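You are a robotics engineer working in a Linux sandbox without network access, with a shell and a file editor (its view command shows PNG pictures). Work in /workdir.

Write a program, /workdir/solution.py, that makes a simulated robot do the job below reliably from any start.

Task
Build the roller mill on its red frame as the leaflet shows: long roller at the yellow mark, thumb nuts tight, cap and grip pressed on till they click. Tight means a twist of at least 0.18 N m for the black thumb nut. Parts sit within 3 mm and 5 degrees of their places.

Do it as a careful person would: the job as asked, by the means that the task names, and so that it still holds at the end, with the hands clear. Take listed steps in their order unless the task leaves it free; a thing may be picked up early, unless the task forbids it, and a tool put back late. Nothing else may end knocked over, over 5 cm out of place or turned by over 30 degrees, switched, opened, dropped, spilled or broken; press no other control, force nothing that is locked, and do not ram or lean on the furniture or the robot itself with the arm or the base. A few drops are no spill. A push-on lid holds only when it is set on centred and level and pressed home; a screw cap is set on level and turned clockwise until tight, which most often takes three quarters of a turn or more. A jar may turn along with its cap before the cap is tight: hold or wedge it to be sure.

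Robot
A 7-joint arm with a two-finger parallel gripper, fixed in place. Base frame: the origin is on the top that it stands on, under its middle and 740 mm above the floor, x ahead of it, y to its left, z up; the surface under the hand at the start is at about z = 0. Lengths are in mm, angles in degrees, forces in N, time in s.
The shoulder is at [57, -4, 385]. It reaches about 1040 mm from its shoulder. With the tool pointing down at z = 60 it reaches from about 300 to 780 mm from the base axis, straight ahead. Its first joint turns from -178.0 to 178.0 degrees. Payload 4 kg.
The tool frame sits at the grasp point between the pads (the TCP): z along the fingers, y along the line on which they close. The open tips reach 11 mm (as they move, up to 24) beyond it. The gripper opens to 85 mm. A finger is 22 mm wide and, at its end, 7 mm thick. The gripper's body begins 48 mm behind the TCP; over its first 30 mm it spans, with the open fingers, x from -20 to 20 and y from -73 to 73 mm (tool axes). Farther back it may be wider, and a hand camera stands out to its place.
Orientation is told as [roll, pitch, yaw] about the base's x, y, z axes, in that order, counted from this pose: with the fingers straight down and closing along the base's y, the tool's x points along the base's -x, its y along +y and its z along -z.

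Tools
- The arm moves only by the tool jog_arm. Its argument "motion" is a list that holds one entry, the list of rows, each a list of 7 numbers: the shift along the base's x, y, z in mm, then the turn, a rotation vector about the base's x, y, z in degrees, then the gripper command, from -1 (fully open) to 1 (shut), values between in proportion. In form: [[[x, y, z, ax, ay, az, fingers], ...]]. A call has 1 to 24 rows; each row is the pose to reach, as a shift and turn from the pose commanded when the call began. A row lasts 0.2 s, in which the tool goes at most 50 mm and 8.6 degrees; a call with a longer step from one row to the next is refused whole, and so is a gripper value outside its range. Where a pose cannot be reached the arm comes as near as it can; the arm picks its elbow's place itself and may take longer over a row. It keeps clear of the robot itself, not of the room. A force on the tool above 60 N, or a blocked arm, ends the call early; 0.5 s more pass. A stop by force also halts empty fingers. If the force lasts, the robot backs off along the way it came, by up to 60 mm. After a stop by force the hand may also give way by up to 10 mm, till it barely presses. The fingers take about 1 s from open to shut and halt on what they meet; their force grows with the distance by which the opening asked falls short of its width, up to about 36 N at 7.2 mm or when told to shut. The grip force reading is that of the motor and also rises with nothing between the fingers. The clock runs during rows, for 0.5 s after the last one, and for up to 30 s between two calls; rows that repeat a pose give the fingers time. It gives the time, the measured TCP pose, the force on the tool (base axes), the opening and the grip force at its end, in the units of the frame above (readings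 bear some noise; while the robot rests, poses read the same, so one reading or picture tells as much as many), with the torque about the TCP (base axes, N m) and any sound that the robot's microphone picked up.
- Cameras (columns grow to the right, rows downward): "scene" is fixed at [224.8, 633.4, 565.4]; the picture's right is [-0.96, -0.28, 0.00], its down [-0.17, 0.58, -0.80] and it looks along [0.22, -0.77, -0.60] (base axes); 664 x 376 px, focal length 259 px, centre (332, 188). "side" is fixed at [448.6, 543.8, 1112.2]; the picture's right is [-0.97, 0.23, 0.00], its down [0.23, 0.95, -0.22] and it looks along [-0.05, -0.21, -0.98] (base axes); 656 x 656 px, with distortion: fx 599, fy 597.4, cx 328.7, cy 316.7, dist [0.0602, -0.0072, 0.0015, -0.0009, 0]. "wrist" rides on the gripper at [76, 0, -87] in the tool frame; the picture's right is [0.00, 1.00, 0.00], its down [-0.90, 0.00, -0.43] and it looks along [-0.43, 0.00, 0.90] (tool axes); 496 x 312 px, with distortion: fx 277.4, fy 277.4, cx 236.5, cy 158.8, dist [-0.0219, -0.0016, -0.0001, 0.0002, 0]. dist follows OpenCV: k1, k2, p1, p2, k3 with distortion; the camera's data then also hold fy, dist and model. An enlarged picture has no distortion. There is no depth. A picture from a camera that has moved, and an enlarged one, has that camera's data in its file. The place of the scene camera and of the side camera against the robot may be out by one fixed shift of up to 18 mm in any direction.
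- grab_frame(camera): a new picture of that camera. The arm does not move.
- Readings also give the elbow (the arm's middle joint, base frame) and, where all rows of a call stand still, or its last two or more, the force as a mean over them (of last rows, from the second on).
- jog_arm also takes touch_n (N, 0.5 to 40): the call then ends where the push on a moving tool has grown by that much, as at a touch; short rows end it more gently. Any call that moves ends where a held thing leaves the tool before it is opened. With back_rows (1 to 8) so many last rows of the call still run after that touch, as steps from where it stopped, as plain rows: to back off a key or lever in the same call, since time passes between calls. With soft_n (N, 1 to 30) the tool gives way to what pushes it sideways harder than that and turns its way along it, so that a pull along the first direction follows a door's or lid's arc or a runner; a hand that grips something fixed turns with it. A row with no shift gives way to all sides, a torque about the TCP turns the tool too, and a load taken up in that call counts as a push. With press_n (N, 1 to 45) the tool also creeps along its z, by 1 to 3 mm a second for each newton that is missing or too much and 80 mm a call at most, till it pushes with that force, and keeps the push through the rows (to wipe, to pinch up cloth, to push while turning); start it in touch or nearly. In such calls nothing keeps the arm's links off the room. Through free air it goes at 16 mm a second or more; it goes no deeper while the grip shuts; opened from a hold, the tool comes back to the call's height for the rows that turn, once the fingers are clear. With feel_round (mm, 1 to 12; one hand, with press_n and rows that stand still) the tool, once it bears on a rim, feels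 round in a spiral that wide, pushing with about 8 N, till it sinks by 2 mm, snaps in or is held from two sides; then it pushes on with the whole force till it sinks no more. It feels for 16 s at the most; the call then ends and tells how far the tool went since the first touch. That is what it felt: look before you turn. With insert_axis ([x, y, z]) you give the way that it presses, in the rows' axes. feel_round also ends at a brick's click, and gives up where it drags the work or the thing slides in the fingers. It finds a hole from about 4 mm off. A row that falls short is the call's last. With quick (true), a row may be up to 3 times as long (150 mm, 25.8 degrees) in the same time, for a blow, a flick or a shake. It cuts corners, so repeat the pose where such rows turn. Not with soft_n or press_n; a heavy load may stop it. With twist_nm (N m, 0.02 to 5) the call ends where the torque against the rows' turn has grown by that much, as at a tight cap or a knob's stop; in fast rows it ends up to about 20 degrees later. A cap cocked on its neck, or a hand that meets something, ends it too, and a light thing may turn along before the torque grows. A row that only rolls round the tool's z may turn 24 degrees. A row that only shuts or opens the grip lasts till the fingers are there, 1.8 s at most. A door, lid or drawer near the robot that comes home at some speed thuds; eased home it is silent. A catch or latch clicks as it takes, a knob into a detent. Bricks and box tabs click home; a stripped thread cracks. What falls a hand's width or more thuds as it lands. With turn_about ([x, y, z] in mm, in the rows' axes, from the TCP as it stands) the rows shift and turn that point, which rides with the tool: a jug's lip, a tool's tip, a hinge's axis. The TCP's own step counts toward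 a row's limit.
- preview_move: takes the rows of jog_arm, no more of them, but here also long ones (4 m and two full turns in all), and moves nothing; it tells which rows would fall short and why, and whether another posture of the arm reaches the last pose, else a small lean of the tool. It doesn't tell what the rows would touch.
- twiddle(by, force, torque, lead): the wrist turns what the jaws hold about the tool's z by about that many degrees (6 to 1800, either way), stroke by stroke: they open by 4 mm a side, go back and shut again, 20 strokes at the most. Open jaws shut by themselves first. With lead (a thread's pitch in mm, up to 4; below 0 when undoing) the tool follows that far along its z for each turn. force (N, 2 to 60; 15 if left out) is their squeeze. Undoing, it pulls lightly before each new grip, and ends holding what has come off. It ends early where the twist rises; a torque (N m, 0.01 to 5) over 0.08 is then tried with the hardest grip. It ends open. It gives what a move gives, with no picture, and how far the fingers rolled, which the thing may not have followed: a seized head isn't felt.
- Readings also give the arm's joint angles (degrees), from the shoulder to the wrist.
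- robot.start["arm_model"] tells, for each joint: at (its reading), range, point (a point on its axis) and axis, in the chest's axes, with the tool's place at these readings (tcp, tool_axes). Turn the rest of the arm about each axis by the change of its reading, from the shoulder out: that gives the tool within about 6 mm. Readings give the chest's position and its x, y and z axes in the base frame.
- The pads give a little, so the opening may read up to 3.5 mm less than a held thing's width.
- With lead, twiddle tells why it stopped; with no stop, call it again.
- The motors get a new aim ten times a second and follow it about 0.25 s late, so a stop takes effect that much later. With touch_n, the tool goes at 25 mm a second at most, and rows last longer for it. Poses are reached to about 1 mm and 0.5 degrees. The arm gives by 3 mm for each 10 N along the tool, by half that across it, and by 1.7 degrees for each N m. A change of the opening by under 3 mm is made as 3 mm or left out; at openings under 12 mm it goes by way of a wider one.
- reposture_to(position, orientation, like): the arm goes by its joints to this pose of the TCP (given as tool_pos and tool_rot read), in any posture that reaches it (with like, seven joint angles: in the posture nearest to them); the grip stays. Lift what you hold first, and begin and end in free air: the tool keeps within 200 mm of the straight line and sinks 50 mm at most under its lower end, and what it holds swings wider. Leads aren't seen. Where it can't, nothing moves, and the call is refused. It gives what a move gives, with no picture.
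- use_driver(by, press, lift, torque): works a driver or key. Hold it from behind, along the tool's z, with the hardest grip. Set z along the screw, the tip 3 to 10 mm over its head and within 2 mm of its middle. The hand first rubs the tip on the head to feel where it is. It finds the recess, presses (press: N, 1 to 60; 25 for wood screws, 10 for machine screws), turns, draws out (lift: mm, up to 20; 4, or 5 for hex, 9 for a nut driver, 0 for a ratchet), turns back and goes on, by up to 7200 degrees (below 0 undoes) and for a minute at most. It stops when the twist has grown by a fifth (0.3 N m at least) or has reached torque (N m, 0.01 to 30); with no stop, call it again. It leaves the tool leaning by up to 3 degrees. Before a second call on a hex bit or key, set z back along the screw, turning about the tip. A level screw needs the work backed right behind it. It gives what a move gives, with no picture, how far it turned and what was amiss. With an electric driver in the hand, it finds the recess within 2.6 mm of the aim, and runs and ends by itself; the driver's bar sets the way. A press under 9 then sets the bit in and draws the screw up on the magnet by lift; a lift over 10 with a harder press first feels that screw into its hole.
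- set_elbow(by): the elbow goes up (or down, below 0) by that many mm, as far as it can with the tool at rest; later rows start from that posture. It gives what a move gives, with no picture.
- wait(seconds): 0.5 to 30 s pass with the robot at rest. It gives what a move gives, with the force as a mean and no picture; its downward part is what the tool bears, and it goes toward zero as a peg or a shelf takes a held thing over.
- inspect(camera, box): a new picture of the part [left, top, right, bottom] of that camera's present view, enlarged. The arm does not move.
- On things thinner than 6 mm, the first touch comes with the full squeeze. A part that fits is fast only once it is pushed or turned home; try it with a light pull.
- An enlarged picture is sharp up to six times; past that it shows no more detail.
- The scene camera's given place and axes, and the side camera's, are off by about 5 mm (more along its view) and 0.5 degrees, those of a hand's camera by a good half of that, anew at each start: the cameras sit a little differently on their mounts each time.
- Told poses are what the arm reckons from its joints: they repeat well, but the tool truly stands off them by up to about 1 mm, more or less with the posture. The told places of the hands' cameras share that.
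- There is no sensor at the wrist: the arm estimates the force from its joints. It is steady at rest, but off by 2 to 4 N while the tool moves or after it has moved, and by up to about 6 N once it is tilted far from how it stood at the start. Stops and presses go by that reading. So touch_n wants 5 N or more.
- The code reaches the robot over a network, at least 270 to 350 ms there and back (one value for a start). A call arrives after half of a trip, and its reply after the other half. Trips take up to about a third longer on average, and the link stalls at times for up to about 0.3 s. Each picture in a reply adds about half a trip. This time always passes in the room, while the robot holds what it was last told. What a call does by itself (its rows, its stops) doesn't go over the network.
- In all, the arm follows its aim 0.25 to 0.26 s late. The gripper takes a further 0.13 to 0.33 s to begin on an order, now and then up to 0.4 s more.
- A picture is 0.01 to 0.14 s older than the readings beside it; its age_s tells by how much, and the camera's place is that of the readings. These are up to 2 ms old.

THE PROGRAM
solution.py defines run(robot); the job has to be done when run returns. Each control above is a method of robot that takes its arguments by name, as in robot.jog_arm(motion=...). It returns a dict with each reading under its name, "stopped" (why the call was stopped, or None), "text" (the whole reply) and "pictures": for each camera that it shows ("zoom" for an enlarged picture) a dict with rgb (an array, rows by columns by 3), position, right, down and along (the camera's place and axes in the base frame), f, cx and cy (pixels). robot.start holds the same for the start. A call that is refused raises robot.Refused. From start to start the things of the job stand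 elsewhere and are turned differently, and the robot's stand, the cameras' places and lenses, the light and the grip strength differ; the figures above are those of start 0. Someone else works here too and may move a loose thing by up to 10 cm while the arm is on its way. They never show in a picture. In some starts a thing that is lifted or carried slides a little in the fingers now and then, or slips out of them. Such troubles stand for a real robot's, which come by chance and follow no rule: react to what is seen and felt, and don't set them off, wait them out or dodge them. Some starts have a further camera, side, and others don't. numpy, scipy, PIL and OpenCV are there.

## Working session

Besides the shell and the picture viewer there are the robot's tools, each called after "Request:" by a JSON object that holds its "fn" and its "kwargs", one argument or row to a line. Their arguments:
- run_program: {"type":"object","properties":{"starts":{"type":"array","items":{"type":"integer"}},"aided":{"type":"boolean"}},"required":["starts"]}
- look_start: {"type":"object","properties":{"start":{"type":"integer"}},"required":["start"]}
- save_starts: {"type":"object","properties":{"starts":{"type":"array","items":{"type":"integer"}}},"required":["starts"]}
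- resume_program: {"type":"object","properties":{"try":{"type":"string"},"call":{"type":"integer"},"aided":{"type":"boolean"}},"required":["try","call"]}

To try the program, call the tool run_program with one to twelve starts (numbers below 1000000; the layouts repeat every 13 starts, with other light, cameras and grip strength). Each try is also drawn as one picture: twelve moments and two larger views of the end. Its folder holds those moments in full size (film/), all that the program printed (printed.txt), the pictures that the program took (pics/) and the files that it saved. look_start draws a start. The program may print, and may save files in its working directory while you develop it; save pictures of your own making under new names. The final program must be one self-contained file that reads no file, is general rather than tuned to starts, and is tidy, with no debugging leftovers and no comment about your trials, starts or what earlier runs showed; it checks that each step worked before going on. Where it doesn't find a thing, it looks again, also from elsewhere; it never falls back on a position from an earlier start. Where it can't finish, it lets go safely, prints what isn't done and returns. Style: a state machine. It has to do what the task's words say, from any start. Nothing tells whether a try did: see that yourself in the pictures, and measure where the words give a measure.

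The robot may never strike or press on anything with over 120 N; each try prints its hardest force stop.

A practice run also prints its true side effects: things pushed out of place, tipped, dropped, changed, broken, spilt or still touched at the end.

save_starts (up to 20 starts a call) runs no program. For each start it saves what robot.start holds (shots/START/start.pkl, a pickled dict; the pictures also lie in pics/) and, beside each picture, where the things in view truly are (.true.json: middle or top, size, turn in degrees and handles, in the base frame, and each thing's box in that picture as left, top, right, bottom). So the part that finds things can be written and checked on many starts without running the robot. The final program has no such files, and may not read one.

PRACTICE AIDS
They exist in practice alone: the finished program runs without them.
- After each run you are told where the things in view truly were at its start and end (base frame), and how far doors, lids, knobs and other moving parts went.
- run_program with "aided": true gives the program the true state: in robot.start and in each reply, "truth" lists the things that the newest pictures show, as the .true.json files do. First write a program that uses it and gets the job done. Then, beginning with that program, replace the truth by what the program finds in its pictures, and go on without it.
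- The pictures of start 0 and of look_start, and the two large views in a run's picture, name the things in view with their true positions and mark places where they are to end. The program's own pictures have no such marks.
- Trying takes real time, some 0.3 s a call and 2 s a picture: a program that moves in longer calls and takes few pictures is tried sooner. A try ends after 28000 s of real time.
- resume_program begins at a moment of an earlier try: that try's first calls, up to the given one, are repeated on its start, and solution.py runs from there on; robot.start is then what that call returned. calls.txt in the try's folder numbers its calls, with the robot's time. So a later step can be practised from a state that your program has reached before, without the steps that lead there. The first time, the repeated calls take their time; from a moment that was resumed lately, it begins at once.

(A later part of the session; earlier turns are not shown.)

```bash
cd /workdir; cat src/h_find.py
```

```text
# ---------------------------------------------------------------- finding things

SURVEY_DISTANCE = 460.0
GOOD_MATCH = 0.4  # the share of a model's edges that the picture has to show
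SURE_MATCH = 0.62  # below this share, a new find has to be seen from a second side too
ON_TOP = (3, 3, 0.1, 0, 0, 4)  # how far a resting thing may be from where it is thought to be
COARSE = (8, 6, 4, 3, 2, 1.5, 1.2, 1, 1)


def opened(mask, size):
    return cv2.morphologyEx(mask.astype(np.uint8), cv2.MORPH_OPEN, np.ones((size, size), np.uint8)) > 0


def patches(mask):
    """The connected patches of a mask, largest first."""
    count, labels, stats, _ = cv2.connectedComponentsWithStats(mask.astype(np.uint8))
    return [labels == k for k in sorted(range(1, count), key=lambda k: -stats[k, cv2.CC_STAT_AREA])[:40]]


def silhouette(view, shape, pose):
    mask = np.zeros(view.size[::-1], np.uint8)
    for hull in shape.hulls:
        cv2.fillConvexPoly(mask, cv2.convexHull(np.rint(view.project(apply(pose, hull))).astype(np.int32)), 1)
    return mask > 0


def lies(kind, tilt):
    """The turns about the upright at which a resting thing has to be tried."""
    period = kind.period if tilt in (0, 180) else 360
    return steps(0, period, np.clip(420 / norm(kind.size), 3, 14))[:-1] if period else [0]


def recognise(view, pixel, reach, kinds, world):
    """The things that may rest within reach (mm) of what a pixel shows, as (score, thing), best first."""
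    blockers, found = world.blockers(), []
    free = ~view.covered(blockers + view.hand, 0) | view.covered([(t.kind.shape, t.pose) for t in world.tops()], 0)
    for kind, tilt in [(kind, tilt) for kind in kinds for tilt in kind.tilts]:
        rest = kind.resting(tilt)
        height = apply(rest, kind.middle)[2]
        levels = {world.level(view.on_level(pixel, height + 14) + reach * heading(a)) for a in range(0, 360, 45)}
        slid = []
        for level, yaw in product(levels | {0.0}, lies(kind, tilt)):
            pose = shift(*view.on_level(pixel, level + height) - UP * height) @ spin(z=yaw) @ rest
            score, pose = slide(view, kind.shape, pose, reach + 0.25 * norm(kind.size), blur=2.0)
            if world.bears(Thing(kind, pose), level):
                slid.append((score, pose))
        for _, pose in sorted(slid, key=lambda pair: -pair[0])[:3]:
            pose, match = locate([view], kind.shape, pose, (2, 2, 0.5, 0, 0, 6), blockers)
            mask = silhouette(view, kind.shape, pose)
            inner = view.blueness[mask & free]
            if len(inner) > 0.45 * mask.sum() and view.covers(view.project(apply(pose, kind.corners)), -5).all():
                coloured = np.mean(inner < -0.2) if kind.warm else np.mean(inner > -0.3)
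                if kind.black:
                    coloured *= np.mean(view.rgb[mask & free][:, 2] < 0.85 * np.median(view.rgb[..., 2]))
                solid = 1 if kind in MIRRORS else np.mean(inner < 0.3)
                score = match * min(1, coloured + 0.25) * min(1, solid + 0.25) * (1 if tilt < 180 else 0.92)
                found.append((score, Thing(kind, pose)))
    return sorted(found, key=lambda pair: -pair[0])


class Finder:
    def __init__(self, robot, world, arm, camera):
        self.robot, self.world, self.arm, self.camera = robot, world, arm, camera
        self.blue = 0.4  # the table's blueness
        self.leads = []  # places that are worth a second look
        self.doubtful = []  # finds that a second look has yet to bear out
        self.mistaken = []  # finds that it did not bear out

    def table_in_scene(self):
        """The middle of the table within the arm's reach, as the fixed camera shows it."""
        view = View(self.robot.start["pictures"]["scene"])
        points = view.ground[opened(view.blueness > 0.22, 5) & ~view.covered(self.world.blockers(), 25)]
        cells = np.unique(np.rint(points[abs(norm(points) - 520) < 220] / 30), axis=0) * 30
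        return cells.mean(0) if len(cells) else self.arm.pose[:3, 3] * (1, 1, 0)

    def overview(self):
        """A wide picture, which also tells how far the table reaches."""
        view = self.camera.look()
        free = ~view.covered(view.hand + self.world.blockers(), 5) & (norm(view.ground - view.eye) < 1200)
        blue = view.blueness[free & (view.blueness > 0.2)]
        if len(blue) > 10000:
            self.blue = float(np.median(blue))
        for patch in patches(opened(free & (view.blueness > 0.65 * self.blue), 5)):
            if patch.sum() > 1500:
                self.world.add_table(view.ground[patch])
        return view

    def unexplained(self, view, odd):
        """Those of the odd pixels that lie within the table's outline and show no known thing."""
        ground = view.ground[::2, ::2]
        outline = self.world.table[:, :2]
        inside = np.ones(ground.shape[:2], bool)
        for a, b in zip(outline, np.roll(outline, -1, axis=0)):
            inside &= (ground[..., :2] - a) @ unit((a[1] - b[1], b[0] - a[0])) > 5
        return opened(odd & inside.repeat(2, 0).repeat(2, 1) & ~view.covered(view.hand + self.world.blockers(), 3.5), 3)

    def survey(self, focus, study, done, slant=8.0):
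        """Looks over the table, from the focus outward, and studies each picture until done() holds."""
        grid = np.array([(x, y, 0.0) for x, y in product(range(-870, 900, 30), repeat=2) if np.hypot(x, y) < 920])
        target, visited, self.leads = focus * (1, 1, 0), [], []
        while not done() and target is not None and len(visited) < 20:
            visited.append(target)
            grid = grid[norm(grid - target) > 45]
            if self.camera.go_see(target, SURVEY_DISTANCE, slant):
                view = self.overview()
                study(view)
                screens = view.hand + self.world.blockers(*self.world.loose(), *self.world.tops())
                grid = grid[~view.covers(view.project(grid), 30) | (norm(grid - view.eye) > 650)
                            | hidden(screens, grid, view.eye, 8)]
                self.confirm()
            todo = grid[self.world.inside_table(grid) > 10]
            todo = todo[~hidden([(STAND.shape, np.eye(4))], todo, (0, 0, 1e5))]
            if len(todo):
                target = todo[np.argmax((norm(todo[:, None] - todo) < 160) @ np.exp(-norm(todo - focus) / 250))]
            else:
                settled = np.array(visited + [thing.middle * (1, 1, 0) for thing in self.world.loose()])
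                target = min((lead for lead in self.leads if norm(settled - lead).min() > 40),
                             key=lambda lead: norm(lead - focus), default=None)
        return done()

    def find_parts(self, view, kinds):
        """Recognises what stands out from the table in a wide picture; what stays unclear becomes a lead."""
        tensor = view.field(1.0)
        edgy = cv2.dilate(np.uint8(tensor[..., 0] + tensor[..., 1] > 5), np.ones((5, 5), np.uint8)) > 0
        level = cv2.morphologyEx(cv2.GaussianBlur(view.blueness, (0, 0), 2), cv2.MORPH_CLOSE, np.ones((25, 25), np.uint8))
        odd = edgy & (view.blueness < np.maximum(0.25 * self.blue, np.minimum(level, self.blue) - 0.14))
        cut_off = view.covered(view.hand, 7) | ~np.pad(np.ones(view.size[::-1] - 8, bool), 4)
        for _ in range(30):
            patch = next(iter(patches(self.unexplained(view, odd))), None)
            if patch is None or not kinds():
                return
            points = view.on_level(np.argwhere(patch)[:, ::-1], 10)
            area = patch.sum() * (norm(points.mean(0) - view.eye) / view.focal) ** 2
            if area < 90:
                return
            warm = np.mean(view.blueness[patch] < -0.25)
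            likely = [kind for kind in kinds() if (warm > 0.15 if kind.warm else warm < 0.7)]
            if area > 16000 or norm(points.mean(0)) > 930:
                self.world.clutter.extend(points[::len(points) // 30 + 1])
                odd &= ~patch
            elif np.any(patch & cut_off) or not self.add(*self.identify(points, likely)):
                self.leads.append(points.mean(0) * (1, 1, 0))
                odd &= ~patch

    def identify(self, points, kinds):
        """Looks closely at the place of these points; gives the likeliest thing that rests there, and its score."""
        found, reach = [], 0.5 * norm(np.ptp(points, axis=0))
        for small, margin in ((True, 22), (False, 72)):
            sized = [kind for kind in kinds if (kind.size.max() < 50) == small]
            if sized and not (found and found[0][0] > 0.55):
                view = self.camera.look(points, margin)
                found += recognise(view, view.project(points.mean(0))[0], reach, sized, self.world)
                found.sort(key=lambda pair: -pair[0])
        note("  identify", view.number if kinds else None, points.mean(0), [(t.kind.name, round(t.tilt), round(float(s), 2)) for s, t in found[:9:2]])  #D
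        return best((thing, score) for score, thing in found
                    if all(other.kind is not thing.kind or norm(other.middle - thing.middle) > 8 for other in self.mistaken))

    def add(self, thing, score):
        """Takes a find into the world if it is good enough; tells whether it was."""
        if score < GOOD_MATCH or self.world.holds_something(thing.middle):
            return False
        if score < SURE_MATCH:
            self.doubtful.append(thing)
        if thing.kind in SHAFT_ENDS and thing.tilt < 10:
            ends = {kind: self.shaft_end(Thing(kind, thing.pose), (1, 1, 0.5, 0, 0, 6))[1] for kind in SHAFT_ENDS}
            thing.kind = max(ends, key=ends.get)
            note("    ends", list(ends.values()))  #D
        self.world.things.append(thing)
        note("found", thing.kind.name, thing.middle, thing.tilt)  #D
        return True

    def confirm(self):
        """Looks at the doubtful finds from another side, and drops those that are not seen from there."""
        while self.doubtful:
            thing = self.doubtful.pop()
            if self.camera.go_see(thing.middle, SURVEY_DISTANCE, 25, self.camera.facing() + 90) and not self.refit(thing):
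                self.world.things.remove(thing)
                self.mistaken.append(thing)

    def search_tops(self, kinds):
        """Looks for parts that rest on the frame or the tray, where no blue lies behind them."""
        for top in self.world.tops():
            if kinds() and self.camera.go_see(top.pose[:3, 3], SURVEY_DISTANCE, 12):
                low, high = top.kind.shape.blocks[0]
                cells = product(steps(low[0] + 20, high[0] - 20, 60), steps(low[1] + 20, high[1] - 20, 60), [high[2] + 10])
                finds = [self.identify(apply(top.pose, np.add(cell, [(-25, -25, 0), (25, 25, 0)])), kinds()) for cell in cells]
                for thing, score in sorted(finds, key=lambda find: -find[1])[:4]:
                    if thing and thing.kind in kinds() and self.add(thing, score):
                        self.confirm()

    def shaft_end(self, roller, spread):
        """The pose of a standing roller as the hexagon of its shaft shows it, and the match."""
        shape = SHAFT_ENDS[roller.kind]
        view = self.camera.look(apply(roller.pose, shape.points), 6, 7)
        blockers = self.world.blockers(roller)
        return best(locate([view], shape, roller.pose @ spin(z=yaw), spread, blockers, COARSE[1:]) for yaw in range(-30, 30, 10))

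    def refit(self, thing, spread=ON_TOP):
        """Looks at a thing again and corrects its pose; tells whether it is still there."""
        shape, blockers = thing.kind.shape, self.world.blockers(thing)
        view = self.camera.look(thing.corners, 12)
        starts = [thing.pose] + [slide(view, shape, thing.pose @ spin(z=yaw), 9, blockers, 2.0)[1]
                                 for yaw in (range(-30, 30, 10) if thing.kind is GEAR else [0])]
        pose, match = best(locate([view], shape, start, spread, blockers, COARSE[1:]) for start in starts)
        if 180 in thing.kind.tilts and abs(wrap(thing.tilt, 90)) < 5:
            upended = turned_about(pose, apply(pose, thing.kind.middle), spin(*180 * pose[:3, 0]))
            other, other_match = locate([view], shape, slide(view, shape, upended, 9, blockers, 2.0)[1], spread, blockers, COARSE[1:])
            note("  upended", other_match, "as it is", match)  #D
            if other_match > match + 0.03:
                pose, match = other, other_match
        note("  refit", view.number, thing.kind.name, "match", match, "by", apply(pose, thing.kind.middle) - thing.middle, rotvec(pose @ inverse(thing.pose)))  #D
        if match >= GOOD_MATCH:
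            thing.pose = pose
        return match >= GOOD_MATCH

    def refit_load(self):
        """Measures how the load sits in the fingers, also where it has slid or swung; tells whether it is seen."""
        arm, thing = self.arm, self.arm.load
        shape, blockers = thing.kind.shape, self.world.blockers(thing)
        spread = (1.5, 0.4, 0.4, 0.5, 1.5, 4 if thing.kind is GEAR else 1)
        view = self.camera.look(thing.corners, 8, 7)
        pose, match = locate([view], shape, thing.pose, spread, blockers, COARSE, arm.pose)
        if match < 0.55:
            note("  load poor", view.number, match)  #D
            wide, pads = self.camera.look(thing.corners, 30, 3), shift(z=tip(arm.gap) - 8)
            starts = [arm.pose @ shift(x, 0, z) @ pads @ spin(y=turn) @ inverse(pads) @ arm.hold
                      for x, z, turn in product((0, -4, 4), (0, -4, 4, 8), (0, -5, 5, -10, 10, -16, 16, -24, 24))]
            rough = sorted((locate([wide], shape, start, (3, 0.3, 3, 0.3, 4, 1), blockers, COARSE[:6], arm.pose) for start in starts),
                           key=lambda pair: -pair[1])
            pose, match = best([(pose, match + 0.04)] + [locate([view, wide], shape, start, spread, blockers, COARSE[2:], arm.pose)
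                                                         for start, _ in rough[:5]])
        note("  load", view.number, thing.kind.name, "match", match, "by", (apply(pose, thing.kind.middle) - thing.middle) @ arm.pose[:3, :3], rotvec(pose @ inverse(thing.pose)) @ arm.pose[:3, :3], "gap", arm.gap, "F", arm.force[2])  #D
        if match > 0.3:
            thing.pose, arm.hold = pose, inverse(arm.pose) @ pose
        return match > 0.3

    def find_board(self, kind, view):
        """Looks for the frame or the tray among the large warm patches of a picture."""
        found, spread = [], (5, 5, 5 if kind is FRAME else 0.02, 0, 0, 3)
        for patch in patches(self.unexplained(view, view.blueness < -0.3))[:3]:
            spot = view.on_level(np.argwhere(patch)[:, ::-1].mean(0), 25) * (1, 1, 0)
            if patch.sum() * (norm(spot - view.eye) / view.focal) ** 2 > 9000:
                slid = [slide(view, kind.shape, shift(*spot) @ spin(z=yaw), 90) for yaw in range(0, 360, 3)]
                for _, pose in sorted(slid, key=lambda pair: -pair[0])[:6]:
                    pose = slide(view, kind.shape, pose, 10)[1]
                    found.append(locate([view], kind.shape, pose, spread))
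        pose, match = best(found)
        note("board", kind.name, sorted(round(m, 2) for _, m in found))  #D
        if match < 0.4 or not view.covers(view.project(pose[:3, 3]), 30)[0]:
            return None
        close = self.camera.look(apply(pose, kind.corners), 8)
        turns = [locate([close], kind.shape, pose @ spin(z=yaw), spread, reaches=COARSE) for yaw in (0, 180)]
        if kind is FRAME:
            colours = [sample(close.rgb, close.project(apply(pose, MARK)))[:, 0].mean(0) + 10 for pose, _ in turns]
            pose, match = turns[int(np.argmax([green / blue for _, green, blue in colours]))]
        else:
            pose, match = best(turns)
        note("  close", pose[:3, 3], bearing(pose[:3, 0]), [m for _, m in turns])  #D
        if match < 0.35:
            return None
        self.world.things.append(Thing(kind, pose, loose=False))
        return self.world.things[-1]

    def check_tray(self):
        """Forgets the tray and what stood on it if it is no longer where it was."""
        world, tray = self.world, self.world.one(TRAY)
        if tray and self.camera.go_see(tray.middle, SURVEY_DISTANCE, 12):
            on_it = [thing for thing in world.loose() if world.level(thing.middle) == world.level(tray.middle)]
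            if not self.refit(tray):
                world.things = [thing for thing in world.things if thing not in (tray, *on_it)]
                world.unknown_below = 160.0

    def calibrate(self):
        """Finds how the camera sits on the hand, from the finger pads and from the frame seen from all sides.

        Gives the wide pictures that were taken on the way.
        """
        frame, camera, arm = self.world.one(FRAME), self.camera, self.arm
        pads, frames, wide = [], [], []
        for opening in (66, 24):
            arm.grip(opening)
            shape = pad_sides(arm.gap)
            pads.append([(camera.look(), shape), (camera.look(apply(arm.pose, shape.points), 10), shape)])
            for view, _ in pads[-1]:
                view.hand = []
        arm.grip(WIDE_OPEN)
        for turn in (0, 90, 180, 270):
            if camera.go_see(frame.pose[:3, 3], SURVEY_DISTANCE, 25, bearing(frame.pose[:3, 0]) + turn):
                wide.append(self.overview())
                frames.append([(wide[-1], FRAME.shape), (camera.look(frame.corners, 10), FRAME.shape)])
        camera.correction, frame.pose, match = mounting(pads, frames, camera.mount, frame.pose)
        if match < 0.3:
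            raise Trouble("the camera could not be calibrated")
        for view in wide:
            view.correct(camera.correction)
        return wide

    def find_leaflet(self, views):
        """Finds the leaflet behind the frame by its outline against the table."""
        frame = self.world.one(FRAME).pose
        outlines = [view.two_tone(view.blueness > 0.45 * self.blue) for view in views]
        front = max(outlines, key=lambda view: -view.pose[:3, 2] @ frame[:3, 1])
        seeds = [frame @ shift(x, y) @ spin(z=yaw) @ spin(x=LEAFLET_LEAN)
                 for x, y, yaw in product(range(-160, 161, 80), range(-300, -130, 40), range(-18, 19, 3))]
        slid = sorted((slide(front, LEAFLET.shape, seed, 45, blur=2.5) for seed in seeds), key=lambda pair: -pair[0])
        found = [locate(outlines, LEAFLET.shape, pose, (20, 20, 0, 1, 0, 4), self.world.blockers(), COARSE, frame)
                 for _, pose in slid[:8]]
        pose, match = best(found)
        note("leaflet", (inverse(frame) @ pose)[:3, 3], rotvec(inverse(frame) @ pose), [round(m, 2) for _, m in found])  #D
        if match > 0.15:
            self.world.things.append(Thing(LEAFLET, pose, loose=False))


def mounting(pads, frames, mount, frame_pose):
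    """The camera's correction and the frame's pose that agree best with these (wide, enlarged) pairs of pictures."""
    def on_hand(correction):
        return lambda values: inverse(mount @ correction @ nudge(values[:6]))

    def on_table(told, k):
        return lambda values: (inverse(told @ correction @ nudge(values[:6]))
                               @ shift(*values[12 + 3 * k:15 + 3 * k]) @ frame_pose @ nudge(values[6:12]))

    tries = []
    for start in product(steps(-7.5, 7.5, 3), steps(-6, 6, 3), steps(-10, 10, 5)):
        values, matches = adjust([(*wide, on_hand(shift(*start)), ()) for wide, _ in pads], [3, 3, 3, 0.02, 0.02, 0.05])
        tries.append((np.mean(matches), shift(*start) @ nudge(values)))
    correction = max(tries, key=lambda pair: pair[0])[1]
    note("pads", sorted(round(m, 2) for m, _ in tries)[::-1], correction[:3, 3])  #D
    spread = np.array([0, 0, 0, 0, 0, 0, 6, 6, 6, 0.05, 0.05, 1] + [0.5] * 3 * len(frames)) + 1e-3
    for which, reaches in ((0, COARSE), (0, COARSE[4:]), (1, COARSE[3:])):
        terms = [(*pair[which], on_hand(correction), ()) for pair in pads]
        terms += [(*pair[which], on_table(pair[which][0].told, k), ()) for k, pair in enumerate(frames)]
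        values, matches = adjust(terms, spread, reaches)
        correction, frame_pose = correction @ nudge(values[:6]), frame_pose @ nudge(values[6:12])
        spread[:6] = 1, 1, 1, 0.3, 0.3, 0.3
        note("mounting", correction[:3, 3], rotvec(correction), frame_pose[:3, 3], rotvec(frame_pose), np.array(matches), values[12:])  #D
    return correction, frame_pose, min(np.mean(matches[:len(pads)]), np.mean(matches[len(pads):]))
```

```bash
cd /workdir; cat src/e_kin.py src/f_world.py src/i_plan.py
```

```text
# ---------------------------------------------------------------- the arm's kinematics

SHOULDER = np.array([60.0, 0.0, 385.0])
LINKS = (420.8, 314.4, 309.5)
JOINT_LOW = np.array([-175, -126, -175, 10, -175, -117, -175])
JOINT_HIGH = np.array([120, 126, 175, 145, 175, 117, 175])  # the first joint stops short of the stand's pole
JOINT_SIGNS = np.array([1, 1, -1, 1, -1, 1, -1])
HALF_TURN = np.diag([-1.0, -1.0, 1.0])


def euler(order, *angles):
    return Rotation.from_euler(order, np.stack(np.broadcast_arrays(*angles), -1), degrees=True).as_matrix()


def skeleton(joints):
    """The elbow, the wrist and the tool's pose at these joint angles."""
    q = np.asarray(joints) * JOINT_SIGNS
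    upper = euler("ZYZ", *q[:3])
    fore = upper @ euler("YZ", q[3], 0)
    tool = fore @ euler("ZYZ", *q[4:]) @ HALF_TURN
    elbow = SHOULDER + LINKS[0] * upper[:, 2]
    wrist = elbow + LINKS[1] * fore[:, 2]
    return elbow, wrist, rigid(tool, wrist + LINKS[2] * tool[:, 2])


def postures(poses, swivel):
    """Joint angles for each tool pose with the third joint at swivel, and how awkward they are (inf: out of reach)."""
    upper, fore, hand = LINKS
    reach = poses[:, :3, 3] - hand * poses[:, :3, 2] - SHOULDER
    bend = np.arccos(np.clip((norm(reach) ** 2 - upper ** 2 - fore ** 2) / (2 * upper * fore), -1, 1))
    ahead, aside = fore * np.sin(bend) * np.cos(np.radians(swivel)), -fore * np.sin(bend) * np.sin(np.radians(swivel))
    radius = norm(reach[:, :2])
    level = np.sqrt(np.maximum(radius ** 2 - aside ** 2, 0))
    q1 = wrap(bearing(reach.T) - np.degrees(np.arctan2(aside, level)))
    q2 = np.degrees(np.arctan2(level, reach[:, 2]) - np.arctan2(ahead, upper + fore * np.cos(bend)))
    q4 = np.degrees(bend)
    rest = (euler("ZYZ", q1, q2, -swivel) @ euler("YZ", q4, 0)).transpose(0, 2, 1) @ poses[:, :3, :3] @ HALF_TURN
    sign = np.where(rest[:, 0, 2] < -0.2, -1, 1)
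    q5 = np.degrees(np.arctan2(-sign * rest[:, 1, 2], sign * rest[:, 0, 2]))
    q6 = sign * np.degrees(np.arccos(np.clip(rest[:, 2, 2], -1, 1)))
    q7 = np.degrees(np.arctan2(-sign * rest[:, 2, 1], -sign * rest[:, 2, 0]))
    joints = np.stack([q1, q2, np.full(len(poses), swivel), q4, q5, q6, q7], 1)
    room = np.minimum(joints - JOINT_LOW, JOINT_HIGH - joints) - (8, 4, 8, 3, 15, 2, 15)
    strain = (abs(swivel) / 40 + (q5 / 70) ** 2 + (q7 / 110) ** 4 + np.maximum(30 - abs(q6), 0) / 6
              + np.sum(np.maximum(1.5 - room / 10, 0), axis=1))
    return joints, np.where((room.min(1) > 0) & (level > 60) & (abs(q6) > 12), strain, np.inf)


# ---------------------------------------------------------------- what is known of the room

FREE_AIR = 18.0  # the room that hand and load keep on their long ways
LINK_RADIUS = 47.0


class World:
    """The things found so far, and the table as far as it has been seen."""

    def __init__(self):
        self.things = [Thing(STAND, np.eye(4), loose=False)]
        self.table = np.zeros((0, 3))  # its outline, anticlockwise
        self.walls = np.zeros((0, 4))
        self.unknown_below = 290.0  # the height under which unseen things may stand
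        self.refused = []  # postures
        self.clutter = []  # places where something was seen that is no part of the job
        self.add_table(STAND.corners * (1, 1, 0))

    def all(self, kind):
        return [thing for thing in self.things if thing.kind is kind]

    def one(self, kind):
        return next(iter(self.all(kind)), None)

    def loose(self, kind=None):
        return [thing for thing in self.things if thing.loose and kind in (None, thing.kind)]

    def tops(self):
        return self.all(FRAME) + self.all(TRAY)

    def blockers(self, *skip):
        return [(thing.kind.shape, thing.pose) for thing in self.things if thing not in skip]

    def add_table(self, points):
        """Widens the known table. Behind the frame and at both ends, what lies beyond it counts as wall."""
        points = np.vstack([self.table, points])
        self.table = points[cv2.convexHull(points[:, :2].astype(np.float32), returnPoints=False).ravel()]
        frame = self.one(FRAME)
        if frame:
            along, front = frame.pose[:3, 0] * (1, 1, 0), frame.pose[:3, 1] * (1, 1, 0)
            self.walls = np.array([[*way, -(self.table @ way).min()] for way in (front, along, -along)])

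    def inside_table(self, points):
        """How far each point lies within the table's outline."""
        outline = self.table[:, :2].astype(np.float32)
        return np.array([cv2.pointPolygonTest(outline, (float(x), float(y)), True) for x, y, _ in points])

    def level(self, point):
        """The height of the table, the tray or the frame's board under this point."""
        for thing in self.tops():
            tops = [high[2] for low, high in thing.kind.shape.blocks[:2]
                    if np.all(abs(apply(inverse(thing.pose), point)[:2] - (low + high)[:2] / 2) < (high - low)[:2] / 2)]
            if tops:
                return thing.pose[2, 3] + max(tops)
        return 0.0

    def holds_something(self, point):
        return any(thing.kind.shape.distance(apply(inverse(thing.pose), [point]))[0] < 0 for thing in self.things
                   if norm(thing.middle - point) < norm(thing.kind.size))

    def bears(self, thing, level):
        """Whether a thing can rest there, at this level, without being inside another one."""
        under = [self.level(thing.middle + 5 * heading(a)) for a in range(0, 360, 90)]
        return level in under and not self.holds_something(thing.middle) and self.inside_table([thing.middle])[0] > 3

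    def clearance(self, points, skip=(), wary=0.0, enough=FREE_AIR, table=True):
        """How far the points stay from everything; wary adds to the berth of what is not firmly placed."""
        columns = np.ascontiguousarray(points.T)
        low, high = columns.min(1), columns.max(1)
        least = min(enough, low[2] - self.unknown_below) if table else enough
        if len(self.walls):
            least = min(least, ((self.walls[:, :3] @ columns).min(1) + self.walls[:, 3]).min() - 9)
        for thing in self.things:
            kind = thing.kind
            berth = kind.berth + (1.5 if thing.loose else 0) + (wary if thing.loose or kind.berth else 0)
            middle, half = thing.middle, abs(thing.pose[:3, :3]) @ kind.size / 2 + max(least + berth, 0)
            if thing not in skip and np.all(middle + half > low) and np.all(middle - half < high):
                near = points[np.all(abs(columns - middle[:, None]) < half[:, None], axis=0)]
                if len(near):
                    least = min(least, kind.shape.distance(apply(inverse(thing.pose), near)).min() - berth)
        return least

    def link_room(self, joints):
        """How far the arm's links stay from everything."""
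        if any(abs(joints - refused)[:4].max() < 10 for refused in self.refused):
            return -LINK_RADIUS
        elbow, wrist, tool = skeleton(joints)
        ends = (SHOULDER, elbow), (elbow, wrist), (wrist, apply(tool, (0, 0, -220)))
        points = np.vstack([np.linspace(a, b, 9)[2:] for a, b in ends])
        return self.clearance(points, enough=LINK_RADIUS + FREE_AIR) - LINK_RADIUS

    def posture(self, *poses):
        """The easiest joint angles for the first pose with which the arm also reaches the others, or None."""
        for swivel in (0, -30, 30, -60, 60, -90, 90):
            joints, strain = postures(np.array(poses), swivel)
            if (np.isfinite(strain).all() and np.all(np.ptp(joints, axis=0) < [70] * 6 + [200])
                    and all(self.link_room(each) >= FREE_AIR - 2 for each in joints)):
                return joints[0]
        return None


def easiness(poses):
    """For each tool pose, the least strain with which the arm reaches it."""
    return np.min([postures(poses, swivel)[1] for swivel in (0, -30, 30, -60, 60, -90, 90)], axis=0)


# ---------------------------------------------------------------- planning holds and ways

MOST_LEAN = 60
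STAGE_HEIGHT = 25.0


@dataclass(frozen=True)
class Care:
    """The margins of a plan."""
    wary: float = 0.0  # the extra room left to loose things
    room: float = 0.8  # the least room between the hand and what it is not to touch
    air: float = FREE_AIR  # the room from which on the arm may move by its joints
    drops: tuple = (0, 1, 2.5, 4)  # the heights above its target at which a thing may be let go


CARES = (Care(wary=6, drops=(0, 1)), Care(wary=6), Care(), Care(air=7))
LEAST_CARE = Care(room=0.1, air=6, drops=(0, 1, 2.5, 4, 6.5))


@dataclass
class Reach:
    """A pose of the hand at a thing, and the pose in free air from which it goes there in a straight line."""
    pose: np.ndarray
    gate: np.ndarray
    joints: np.ndarray  # at the gate
    opening: float
    drop: float = 0.0  # how far above its target a held thing is let go


@dataclass
class Move:
    """How a thing is taken, and where it is put down for a new hold if it can't go straight to its seat."""
    thing: Thing
    hold: np.ndarray  # its pose in the tool
    width: float
    reach: Reach
    way_out: np.ndarray
    stage: list = None


@lru_cache(maxsize=None)
def holds(kind, flip, lean, upright):
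    """The ways to hold a kind with the tool at this turn and lean to its axis, as (cost, its pose in the tool, width)."""
    found = []
    sine, cosine = abs(heading(lean)[1::-1])
    for number, (x, low, high, width) in enumerate(kind.pinches):
        if kind.balance and not upright and not low < kind.balance < high:
            continue
        contact = np.linspace((x, 0, low), (x, 0, high), 30)
        for aside, deeper in product((0, -3, 3, -6, 6, -8.5, 8.5), (-4, -3, -2, -1, 0, 1.5, 3, 4.5, 6, 8)):
            depth = cosine * (high - low) / 2 + deeper
            tool = shift(*contact.mean(0)) @ hand_turn(flip, lean) @ shift(aside, 0, depth - tip(width))
            across, _, along = apply(inverse(tool), contact).T
            share = np.mean((abs(across) < 10.5) & (along < tip(width) + 0.01 - 2.5 * sine))
            if share * (high - low) >= min(0.45 * (high - low), 12):
                hands = [(round(width + 1.5), 0), (round(width + 10), 0), (round(width + 10), 8), (round(width + 10), 20)]
                points = np.vstack([fingers(gap).skin - UP * back for gap, back in hands])
                if kind.shape.distance(apply(tool, points)).min() > 0.4:
                    cost = 0.25 * abs(deeper - 6 * sine) + 0.08 * abs(aside) + 3 * (1 - share) + 1.2 * min(number, 1)
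                    found.append((cost, inverse(tool), width))
    return sorted(found, key=lambda hold: hold[0])


def alike(kind, pose):
    """The poses in which a thing can be held in the same way."""
    level = abs(pose[2, 2]) > 0.95
    period = kind.period if kind.period in (180, 360) else 15 if level else 180
    return np.array([pose @ spin(z=turn) for turn in range(0, 360, period)])


def lowest_tip(hand, width):
    return apply(hand, [(x, y, tip(width)) for x in (-11, 11) for y in (-width / 2, width / 2)])[:, 2].min()


class Planner:
    def __init__(self, world):
        self.world = world
        self.care = Care()
        self.taken = ()  # the thing that the plan is about
        self.takings = {}  # what has been worked out for it
        self.failed = []  # poses of the hand that have been tried in vain

    def untried(self, poses, costs):
        """The indices of the poses that are within reach and have not failed, cheapest first."""
        return [k for k in np.argsort(costs)[:np.isfinite(costs).sum()] if all(apart(poses[k], pose) > 5 for pose in self.failed)]

    def touches(self, points):
        return self.world.clearance(points, self.taken, self.care.wary, self.care.room) < self.care.room

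    def fits(self, pose, gaps):
        return not any(self.touches(apply(pose, hand_points(round(gap))[::every])) for every, gap in product((13, 1), gaps))

    def gate(self, pose, way, points, least, thing, passing):
        """The first pose along this way at which the points are in free air, if the passing ones touch nothing."""
        for distance in np.arange(6, 220, 6.0):
            moved = shift(*way * distance) @ pose
            if distance >= least and self.world.clearance(apply(moved, points), thing) >= self.care.air:
                return moved
            if self.touches(apply(moved, passing)):
                return None
        return None

    def taking(self, thing, poses, width):
        """The easiest of these poses at which the hand can take the thing: (reach, way out), or None."""
        poses = (pose for pose in poses[self.untried(poses, easiness(poses))]
                 if self.fits(pose, (width + 8, width)) and self.world.posture(pose) is not None)
        socketed = thing.corners[:, 2].min() > 25 or thing.corners[:, 2].min() < self.world.level(thing.middle) - 3
        ways = [UP] + [unit(UP + heading(a)) for a in range(0, 360, 45) if not socketed]
        for vertical, opening, pose in product((False, True)[:1 + (thing.tilt < 15)], (width + 13, width + 8), islice(poses, 6)):
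            if not self.fits(pose, (opening,)):
                continue
            fingers_open, fingers_shut = hand_points(round(opening)), hand_points(round(width))
            gate = self.gate(pose, UP if vertical else -pose[:3, 2], fingers_open, 48, (), fingers_open)
            loaded = np.vstack([fingers_shut, apply(inverse(pose) @ thing.pose, thing.kind.shape.skin)])
            for way in ways if gate is not None else ():
                way_out = self.gate(pose, way, loaded, 24, self.taken, fingers_shut if socketed else loaded)
                joints = None if way_out is None else self.world.posture(gate, pose, way_out)
                if joints is not None:
                    return Reach(pose, gate, joints, opening), way_out
        return None

    def placing(self, thing, hold, width, targets, height, sweep):
        """The easiest way to put a held thing at one of the targets from this height above it, or None.

        The fingers let go a little above the target where they need the room; sweep lists the turns that the hand makes there.
        """
        self.taken, drops = (thing,), self.care.drops
        poses = np.array(targets) @ inverse(hold)
        loaded = np.vstack([hand_points(round(width)), apply(hold, thing.kind.shape.skin)])

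        def turned(k, above):
            return [turned_about(shift(z=above) @ poses[k], targets[k][:3, 3], spin(z=angle)) for angle in sweep]

        swept = np.array([turned(k, 0) for k in range(len(poses))])
        costs = easiness(swept.reshape(-1, 4, 4)).reshape(len(poses), -1).max(1) + easiness(shift(z=height) @ poses)
        roomy = (k for k in self.untried(poses, costs) if all(self.fits(pose, (width + 6,)) for pose in turned(k, drops[-1])))
        for above, opening, k in product(drops, (width + 10, width + 6), islice(roomy, 8)):
            hands = turned(k, above)
            if all(self.fits(pose, (opening, width)) for pose in hands):
                gate = self.gate(hands[0], UP, loaded, height - above, self.taken, hand_points(round(opening)))
                joints = None if gate is None else self.world.posture(gate, *hands)
                if joints is not None:
                    return Reach(hands[0], gate, joints, opening, above)
        return None

    def placing_as_held(self, thing, hold, width, targets, height, sweep):
        """The same for a thing that is in the fingers, which leaves less to choose."""
        for self.care in (*CARES[1:3], LEAST_CARE):
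            reach = self.placing(thing, hold, width, targets, height, sweep)
            if reach:
                return reach
        return None

    def options(self, thing, kind, pose, targets, most_lean):
        """The holds on a kind at this pose that suit the targets too, as (poses of the hand, hold, width), best first."""
        sources, options = alike(kind, pose), []
        for lean, flip in product(np.arange(-180, 180, 7.5), (0, 180) if kind.period in (180, 360) else (0,)):
            at_source, at_target = (np.degrees(np.arccos(np.clip(-(np.array(poses) @ hand_turn(flip, lean))[:, 2, 2], -1, 1)))
                                    for poses in (sources, targets))
            if at_source.min() > MOST_LEAN + 1 or at_target.min() > most_lean + 1:
                continue
            usable = []
            for cost, hold, width in holds(kind, flip, lean, thing.tilt < 15 and targets[0][2, 2] > 0.95):
                poses = sources[at_source <= MOST_LEAN + 1] @ inverse(hold)
                fall = max(0, 1 - lowest_tip(targets[np.argmin(at_target)] @ inverse(hold), width))
                if lowest_tip(poses[0], width) > self.world.level(thing.middle) + 1.25 and fall < 4:
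                    usable.append((cost + fall / 2 + at_source.min() / 15 + at_target.min() / 15, poses, hold, width))
            ease = easiness(usable[0][1]).min() if usable else np.inf
            options += [(cost + ease, *rest) for cost, *rest in usable[:4] + usable[4:20:3] if np.isfinite(ease)]
        return [option[1:] for option in sorted(options, key=lambda option: option[0])]

    def move(self, thing, targets, height, most_lean, sweep=(0,), handle=None):
        """A way to take a thing that also serves to put it at one of the targets, or None."""
        self.taken = (thing,)
        kind, offset = handle or (thing.kind, np.eye(4))
        for poses, hold, width in self.options(thing, kind, thing.pose @ offset, targets, most_lean):
            key = self.care.wary, self.care.air, poses.tobytes()
            if key not in self.takings:
                self.takings[key] = self.taking(thing, poses, width)
            if self.takings[key]:
                reach, way_out = self.takings[key]
                hold = inverse(reach.pose) @ thing.pose if thing.kind.period else hold
                if self.placing(thing, hold, width, targets, height, sweep):
                    return Move(thing, hold, width, reach, way_out)
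        return None

    def free_spots(self, thing):
        """Places on the bare table with room round them, where the arm works easily."""
        world = self.world
        spots = np.array([heading(a) * radius for a, radius in product(range(-90, 84, 4), range(420, 640, 30))])
        spots = spots[world.inside_table(spots) > 70]
        room = np.array([min([world.clearance(spot + [(0, 0, 1.0), (0, 0, 15.0), (0, 0, 60.0)], (thing,), 0, 110, False)]
                             + [norm(spot - place) - 30 for place in world.clutter]) for spot in spots])
        chosen = []
        for k in np.argsort(norm(spots - thing.middle) / 30 - room):
            if room[k] > 0.5 * thing.kind.size[:2].max() + 25 and all(norm(spots[k] - spot) > 70 for spot in chosen):
                chosen.append(spots[k])
        return chosen[:4]

    def stages(self, thing):
        """Sets of poses in which a thing can be put down on the table, the most upright first."""
        tilts = [90] if thing.kind is PANEL else [90 * round(tilt / 90) for tilt in thing.kind.tilts]
        for tilt, spot in product(tilts, self.free_spots(thing)):
            yaws = bearing(spot) + np.array([90, 270]) if tilt == 90 else range(0, 360, 30)
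            rests = [shift(*spot) @ spin(z=yaw) @ thing.kind.resting(tilt) for yaw in yaws]
            yield [rest @ spin(z=turn) for rest, turn in product(rests, (0, 180) if tilt == 90 else (0,))]

    def direct(self, thing, step, seats):
        """A move that takes a thing to its seat, or None."""
        self.takings = {}
        for self.care in CARES:
            move = self.move(thing, seats, step.entry + LOOK_HEIGHT, step.most_lean, step.sweep)
            if move:
                return move
        return None

    def restage(self, thing):
        """A move that puts a thing down where it is easier to take, and no less upright, or None."""
        self.takings = {}
        handles = [None, thing.kind.handle] if thing.kind.handle else [None]
        for stage, self.care, handle in product(self.stages(thing), CARES[1:], handles):
            if angle_between(stage[0][:3, 2], UP) < thing.tilt + 20:
                move = self.move(thing, stage, STAGE_HEIGHT, MOST_LEAN, handle=handle)
                if move:
                    move.stage = stage
                    return move
        return None

    def plan(self, step, seats):
        """The next move toward a step: its part to its seat, else to a better place, else a neighbour out of the way."""
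        things = sorted(self.world.loose(step.kind), key=lambda thing: (round(thing.tilt / 45), norm(thing.middle - seats[0][:3, 3])))
        neighbours = [other for thing in things[:1] for other in self.world.loose()
                      if other not in things and thing.kind.shape.distance(apply(inverse(thing.pose), other.corners)).min() < 45]
        moves = chain((self.direct(thing, step, seats) for thing in things), map(self.restage, things + neighbours))
        return next(filter(None, moves), None)
```

```bash
cd /workdir; cat src/j_steps.py src/k_mill.py; cat dev/y4.py; cat dev/lib.py; cat dev/res.py; cat dev/debug.py
```

```text
# ---------------------------------------------------------------- the leaflet's steps

LOOK_HEIGHT = 34.0  # from this far above the mill the camera sees under a held part
CRANK_TURN = 60.0


@dataclass(eq=False)
class Step:
    name: str
    kind: Kind
    at: tuple  # its place on its carrier
    entry: float  # how far above that place it first meets the mill
    carrier: "Step" = None  # the frame if none
    most_lean: float = 30.0
    sweep: tuple = (0,)  # the turns that the hand makes with it
    thing: Thing = None  # the part, once it is in place
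    troubles: int = 0


def leaflet_steps():
    def pair(kind, offset, z, entry, **more):
        return [Step(f"{kind.name} at the {side} side", kind, (x, 0, z), entry, **more)
                for side, x in (("marked", offset), ("other", -offset))]

    def on_rollers(name, kind, z, entries, **more):
        return [Step(f"{name} on the {roller.kind.name}", kind, (0, 0, z), entry, roller, **more)
                for roller, entry in zip(rollers, entries)]

    bushes = pair(BUSH, HOLE, 19.8, 10.2)
    rollers = [Step(kind.name, kind, (0, 0, 4.1), 14, bush) for kind, bush in zip((LONG_ROLLER, SHORT_ROLLER), bushes)]
    crank = Step("crank", CRANK, (0, 0, 120), 18, rollers[0], most_lean=23, sweep=(0, -10, 10))
    return [*bushes, *pair(PANEL, SLOT, 30, 11.5), *rollers, *on_rollers("washer", WASHER, 74.3, (64, 45)),
            *pair(TUBE, ROD, 30, 96.3), Step("bearing plate", PLATE, (0, 0, 104), 58),
            *on_rollers("upper bush", BUSH, 82, (56, 37)), *pair(NUT, ROD, 116, 10.3, most_lean=0, sweep=(0, -30, 50, 100, 150)),
            *on_rollers("gear", GEAR, 100, (38, 19), most_lean=15, sweep=(0, -35, -18, 18, 35)), crank,
            Step("grip", GRIP, (CRANK_PIN, 0, 9), 27, crank, most_lean=7), Step("cap", CAP, (0, 0, 130), 8, rollers[0], most_lean=0)]


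# ---------------------------------------------------------------- the mill as it grows

SEEN = 0.3  # the least match of a part that others partly hide
PLAY = {PANEL: (2.2, 2.5), CRANK: (6, 7), GRIP: (9, 9)}  # how far a part may stand off and lean while the work goes on
WOBBLES = {PANEL: [spin(y=lean) for lean in (0, -3, 3)],
           CRANK: [spin(z=turn) @ spin(y=sag) for turn, sag in product(steps(-12, 12, 3), (0, -2.5, 2.5))],
           GRIP: [turned_about(np.eye(4), (-CRANK_PIN, 0, -9), spin(y=sag, z=turn)) for turn, sag in product((0, -3, 3), (0, 3, 6))]}


class Mill:
    def __init__(self, world, camera, finder):
        self.world, self.camera, self.finder = world, camera, finder
        self.steps = leaflet_steps()

    @property
    def frame(self):
        return self.world.one(FRAME)

    def next_step(self):
        return next((step for step in self.steps if step.thing is None), None)

    def built(self, kind):
        return [step.thing for step in self.steps if step.kind is kind and step.thing]

    def missing(self):
        """The kinds of which too few are known."""
        return [kind for kind in dict.fromkeys(step.kind for step in self.steps)
                if len(self.world.all(kind)) < sum(step.kind is kind for step in self.steps)]

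    def carrier(self, step):
        return step.carrier.thing if step.carrier else self.frame

    def seats(self, step):
        """The poses in which a step's part is in place. The grip is held so that it can swing with the dipping crank."""
        seat = self.carrier(step).pose @ shift(*step.at) @ spin(z=30 * (step.kind is CRANK))
        if step.kind is CRANK:
            return [min((seat @ spin(z=turn) for turn in range(0, 360, 60)), key=lambda pose: abs(self.crank_error(pose)))]
        turns = (0, -15, 15, 165, 180, 195) if step.kind is GRIP else range(0, 360, step.kind.period or 15)
        return [seat @ spin(z=turn) for turn in turns]

    def yaw(self, pose):
        return bearing((inverse(self.frame.pose) @ pose)[:3, 0])

    def crank_error(self, pose):
        return wrap(self.yaw(pose) - CRANK_TURN)

    def crank_place(self):
        """The crank's pose when it lies level and points as the leaflet shows."""
        seat = self.seats(next(step for step in self.steps if step.kind is CRANK))[0]
        return seat @ spin(z=-self.crank_error(seat))

    def move_by(self, change):
        for thing in [self.frame] + [step.thing for step in self.steps if step.thing]:
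            thing.pose = change @ thing.pose

    def refit(self):
        """Finds the mill anew from where the hand stands, as the arm's own error differs from place to place."""
        top = [self.frame, *self.built(PLATE)][-1]
        view = self.camera.look(top.corners, 8)
        pose, match = locate([view], top.kind.shape, top.pose, (1, 1, 0.7, 0, 0, 0.3), self.world.blockers(top), COARSE[1:])
        note("  mill", view.number, "match", match, "by", (pose - top.pose)[:3, 3], rotvec(pose @ inverse(top.pose))[2], "z", pose[2, 3])  #D
        if match > SEEN:
            self.move_by(pose @ inverse(top.pose))

    def sight(self, step):
        """Looks closely at the hole, slot or pin that takes a step's part."""
        carrier, seat = self.carrier(step), self.seats(step)[0]
        if carrier.kind is CRANK:
            pose, match = self.wobble_fit(self.camera.look(carrier.corners, 12), carrier)
        elif carrier.kind in SHAFT_ENDS and step.kind is not CAP:
            pose, match = self.finder.shaft_end(carrier, (1, 1, 0, 0, 0, 6))
        else:
            view = self.camera.look(apply(seat, step.kind.corners * (1, 1, 0) + UP * step.entry), 8, 7)
            pose, match = locate([view], carrier.kind.shape, carrier.pose, (0.5, 0.5, 0, 0, 0, 0), self.world.blockers(carrier), COARSE[1:])
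        note("  sight", len(_LOG["views"]) - 1, carrier.kind.name, "match", match, "by", (pose - carrier.pose)[:3, 3], rotvec(pose @ inverse(carrier.pose))[2])  #D
        if match > SEEN and carrier is self.frame:
            self.move_by(pose @ inverse(carrier.pose))
        elif match > SEEN:
            carrier.pose = pose

    def wobble_fit(self, view, thing):
        """The pose and match of a part that is in place, or nearly: it may stand high, and some can lean or turn."""
        ways = WOBBLES.get(thing.kind, [np.eye(4)])
        starts = [thing.pose @ shift(z=high) @ way for high, way in product((0, 4), ways)]
        spread, blockers = (0.5, 0.5, 0.7, 0.3, 1 if thing.kind in WOBBLES else 0.3, 3), self.world.blockers(thing)
        fits = [locate([view], thing.kind.shape, start, spread, blockers, COARSE[1:], start) for start in starts]
        return best((pose, match - 0.02 * (pose - thing.pose)[2, 3]) for pose, match in fits)

    def sighting(self, thing):
        """Where a picture shows a part that has been put in place: (whether it sits there, pose, match)."""
        view, kind = self.camera.look(thing.corners, 8), thing.kind
        pose, match = self.wobble_fit(view, thing)
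        off, lean = apply(pose, kind.middle) - thing.middle, angle_between(pose[:3, 2], thing.pose[:3, 2])
        note("  check", view.number, kind.name, "match", match, "by", off, rotvec(inverse(thing.pose) @ pose))  #D
        most_off, most_lean = PLAY.get(kind, (2.2, 5))
        sits = match > SEEN and norm(off[:2]) < most_off and off[2] < 3 and lean < most_lean
        if sits and kind not in (CRANK, GRIP):
            pose = locate([view], kind.shape, thing.pose, (0.3, 0.3, 0, 0, 0, 3), self.world.blockers(thing), COARSE[1:])[0]
        return sits, pose, match


exec(open('dev/lib.py').read())
import time
V=load('28_13'); v=V[185]
rb,w,arm,cam=fake(v,0)
arm.load=w.one(CRANK); arm.hold=v.d['hold']
print(arm.joints, arm.pose[:3,3], w.walls, w.table.round()[:, :2].tolist())
pts=arm.outline()[::2]
def rooms(q,hand):
    P=apply(hand,pts)
    return round(w.clearance(P,(arm.load,)),1), round(w.link_room(q),1), 'wall',round(((w.walls[:,:3]@P.T).min(1)+w.walls[:,3]).min()-9,1),'stand',round(STAND.shape.distance(P).min()-4,1)
print(rooms(arm.joints,arm.pose))
for dx,dy,dz in [(0,0,50),(0,0,100),(0,0,200),(-10,0,50),(0,20,50),(0,45,50),(0,45,130),(0,90,130),(0,140,130),(30,140,130)]:
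    p=shift(dx,dy,dz)@arm.pose
    for sw in (arm.joints[2],-60):
        q,s=postures(p[None],sw); print((dx,dy,dz),q[0].round(),s.round(1),rooms(q[0],p))
import os,sys,glob,pickle
os.environ.setdefault('OMP_NUM_THREADS','1')
sys.path.insert(0,'/workdir/dev')
from mont import mont
_fs=sorted(glob.glob('/workdir/src/[a-z]_*.py'))
import dataclasses
for _f in _fs[:1]+['/workdir/dev/debug.py']+_fs[1:]: exec(compile(open(_f).read(),_f,'exec'))
def note(*a):
    if os.environ.get('V'): print(*[round(float(x),2) if isinstance(x,(float,np.floating)) else x for x in a])
def keep(*a): pass
KINDS={k.name:k for k in list(globals().values()) if isinstance(k,Kind)}
def rundir(n): return sorted(glob.glob(f"/workdir/runs/{int(str(n).split(chr(95))[0]):03d}_start{str(n).split(chr(95))[1] if chr(95) in str(n) else chr(42)}"))[0]
def load(n):
    out=[]
    with open(rundir(n)+'/views.pkl','rb') as f:
        while True:
            try: d=pickle.load(f)
            except EOFError: break
            t=d['told']
            v=View(dict(rgb=cv2.imdecode(d['png'],1),right=t[:3,0],down=t[:3,1],along=t[:3,2],position=t[:3,3],f=d['f'],cx=d['c'][0]+.5,cy=d['c'][1]+.5),None,inverse(t)@d['pose'])
            v.hand=[(fingers(round(d['gap'],1)),d['hand'])]; v.d=d; v.number=len(out); out.append(v)
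    return out
def world_of(v):
    w=World(); w.things=[Thing(KINDS[n],p,l) for n,p,l in v.d['state']]; w.unknown_below=v.d.get('below',290); w.add_table(v.d.get('table',np.array([[-263,-173,0],[829,-173,0],[829,420,0],[-263,420,0.]]))); return w
def bgr(v): return np.clip(v.rgb,0,255).astype(np.uint8)[...,::-1].copy()
def draw(view,shape,T,sc=1,im=None,col=(0,255,0),blockers=()):
    if im is None: im=cv2.resize(bgr(view),None,fx=sc,fy=sc,interpolation=cv2.INTER_CUBIC)
    _,px,_=seen_edges(view,shape,inverse(view.pose)@T,blockers)
    for u,v in px: cv2.circle(im,(int(((u+.5)*sc-.5)*16),int(((v+.5)*sc-.5)*16)),6,col,-1,cv2.LINE_AA,4)
    return im
def label(im,t): cv2.putText(im,str(t),(3,14),0,0.5,(0,255,255),1); return im

class FakeRobot:
    class Refused(Exception): pass
    def __init__(s,start): s.start=start
def fake(v,start=0):
    rb=FakeRobot(pickle.load(open(f'/workdir/shots/{start}/start.pkl','rb'))); w=world_of(v); arm=Arm(rb,w); cam=Camera(rb,arm)
    arm.pose=arm.aim=v.d['hand']; arm.gap=v.d['gap']; arm.joints=v.d.get('joints',postures(arm.pose[None],0)[0][0]); cam.correction=inverse(v.told)@v.pose
    return rb,w,arm,cam
# res.py RUN_START [index]: lists the PLAN marks, or builds a solution that resumes at one
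import sys,pickle,glob,base64,subprocess
a=sys.argv[1].split('_'); d=glob.glob(f'/workdir/runs/{int(a[0]):03d}_start{a[1]}*')[0]
M=[]
with open(d+'/marks.pkl','rb') as f:
    while True:
        try: M.append(pickle.load(f))
        except EOFError: break
if len(sys.argv)<3:
    print(' | '.join(f"{i}:{m['step']}@{m['calls']}" for i,m in enumerate(M) if m['state']=='PLAN'))
else:
    m=M[int(sys.argv[2])]
    open('/tmp/res.py','w').write('import base64\nRESUME = pickle.loads(base64.b64decode(%r))\n'%base64.b64encode(pickle.dumps(m)))
    subprocess.run(['./build.sh','/tmp/res.py']+sys.argv[3:]); print('try',d.split('/')[-1],'call',m['calls'],m['state'],m['step'])
import pickle, time, re
np.set_printoptions(precision=2, suppress=True, linewidth=190)
_LOG = dict(file=None, views=[], t0=time.time())


def note(*a):
    if _LOG["file"] is None:
        _LOG["file"] = open("log.txt", "w")
    print(f"[{time.time() - _LOG['t0']:.0f}]", *[round(float(x), 2) if isinstance(x, (float, np.floating)) else x for x in a], file=_LOG["file"], flush=True)


def extra(text):
    known = ("t:", "tool_", "wrist_force", "moment", "finger_gap", "grip_force", "joint angles", "elbow", "chest", "joints allow", "mean force", "stopped:", "picture", "zoom")
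    return " | ".join(l for l in text.split("\n") if l.strip() and not l.strip().startswith(known))[:400]


def keep(view, arm):
    view.number = len(_LOG["views"])
    _LOG["views"].append(1)
    ok, png = cv2.imencode(".png", view.rgb.astype(np.uint8))
    state = [(t.kind.name, t.pose, t.loose) for t in arm.world.things]
    with open("views.pkl", "ab") as f:
        pickle.dump(dict(png=png, given=view.given, told=view.told, pose=view.pose, f=view.focal, c=view.centre, gap=arm.gap, hand=arm.pose, state=state,
                         joints=arm.joints, table=arm.world.table, below=arm.world.unknown_below, load=arm.load.kind.name if arm.load else None, hold=arm.hold), f)


def mark(job, state):
    w = job.world
    idx = lambda t: None if t is None or t not in w.things else w.things.index(t)
    d = dict(state=state.name, things=[(t.kind.name, t.pose, t.loose) for t in w.things], table=w.table, below=w.unknown_below,
             steps=[idx(s.thing) for s in job.mill.steps], correction=job.camera.correction, mount=job.camera.mount, blue=job.finder.blue,
             calls=_LOG.get("calls", 0), lens=_LOG["lens"], step=job.mill.next_step().name if job.mill.next_step() else "",  hand=job.arm.pose, aim=job.arm.aim, opening=job.arm.opening, joints=job.arm.joints, gap=job.arm.gap, focus=job.focus)
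    with open("marks.pkl", "ab") as f:
        pickle.dump(d, f)


RESUME = None


class Counted:
    def __init__(self, robot):
        self._robot, self.start, self.Refused = robot, dict(robot.start), robot.Refused
        if RESUME:
            _LOG["calls"] = RESUME["calls"]
            self.start["pictures"] = {"wrist": dict(RESUME["lens"], rgb=np.zeros((312, 496, 3), np.uint8))}
        _LOG["lens"] = {k: v for k, v in self.start["pictures"]["wrist"].items() if k != "rgb"}

    def __getattr__(self, name):
        def call(**kw):
            _LOG["calls"] = _LOG.get("calls", 0) + 1
            return getattr(self._robot, name)(**kw)
        return call


def restore(job, state):
    d = RESUME
    if not d:
        return state
    kinds = {k.name: k for k in globals().values() if isinstance(k, Kind)}
    w = job.world
    w.things = [Thing(kinds[n], p, l) for n, p, l in d["things"]]
    w.add_table(d["table"])
    w.unknown_below = d["below"]
    for s, i in zip(job.mill.steps, d["steps"]):
        s.thing = None if i is None else w.things[i]
    job.camera.correction, job.camera.mount, job.finder.blue, job.focus = d["correction"], d["mount"], d["blue"], d["focus"]
    job.arm.aim, job.arm.opening = d["aim"], d["opening"]
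    return State[d["state"]]
```

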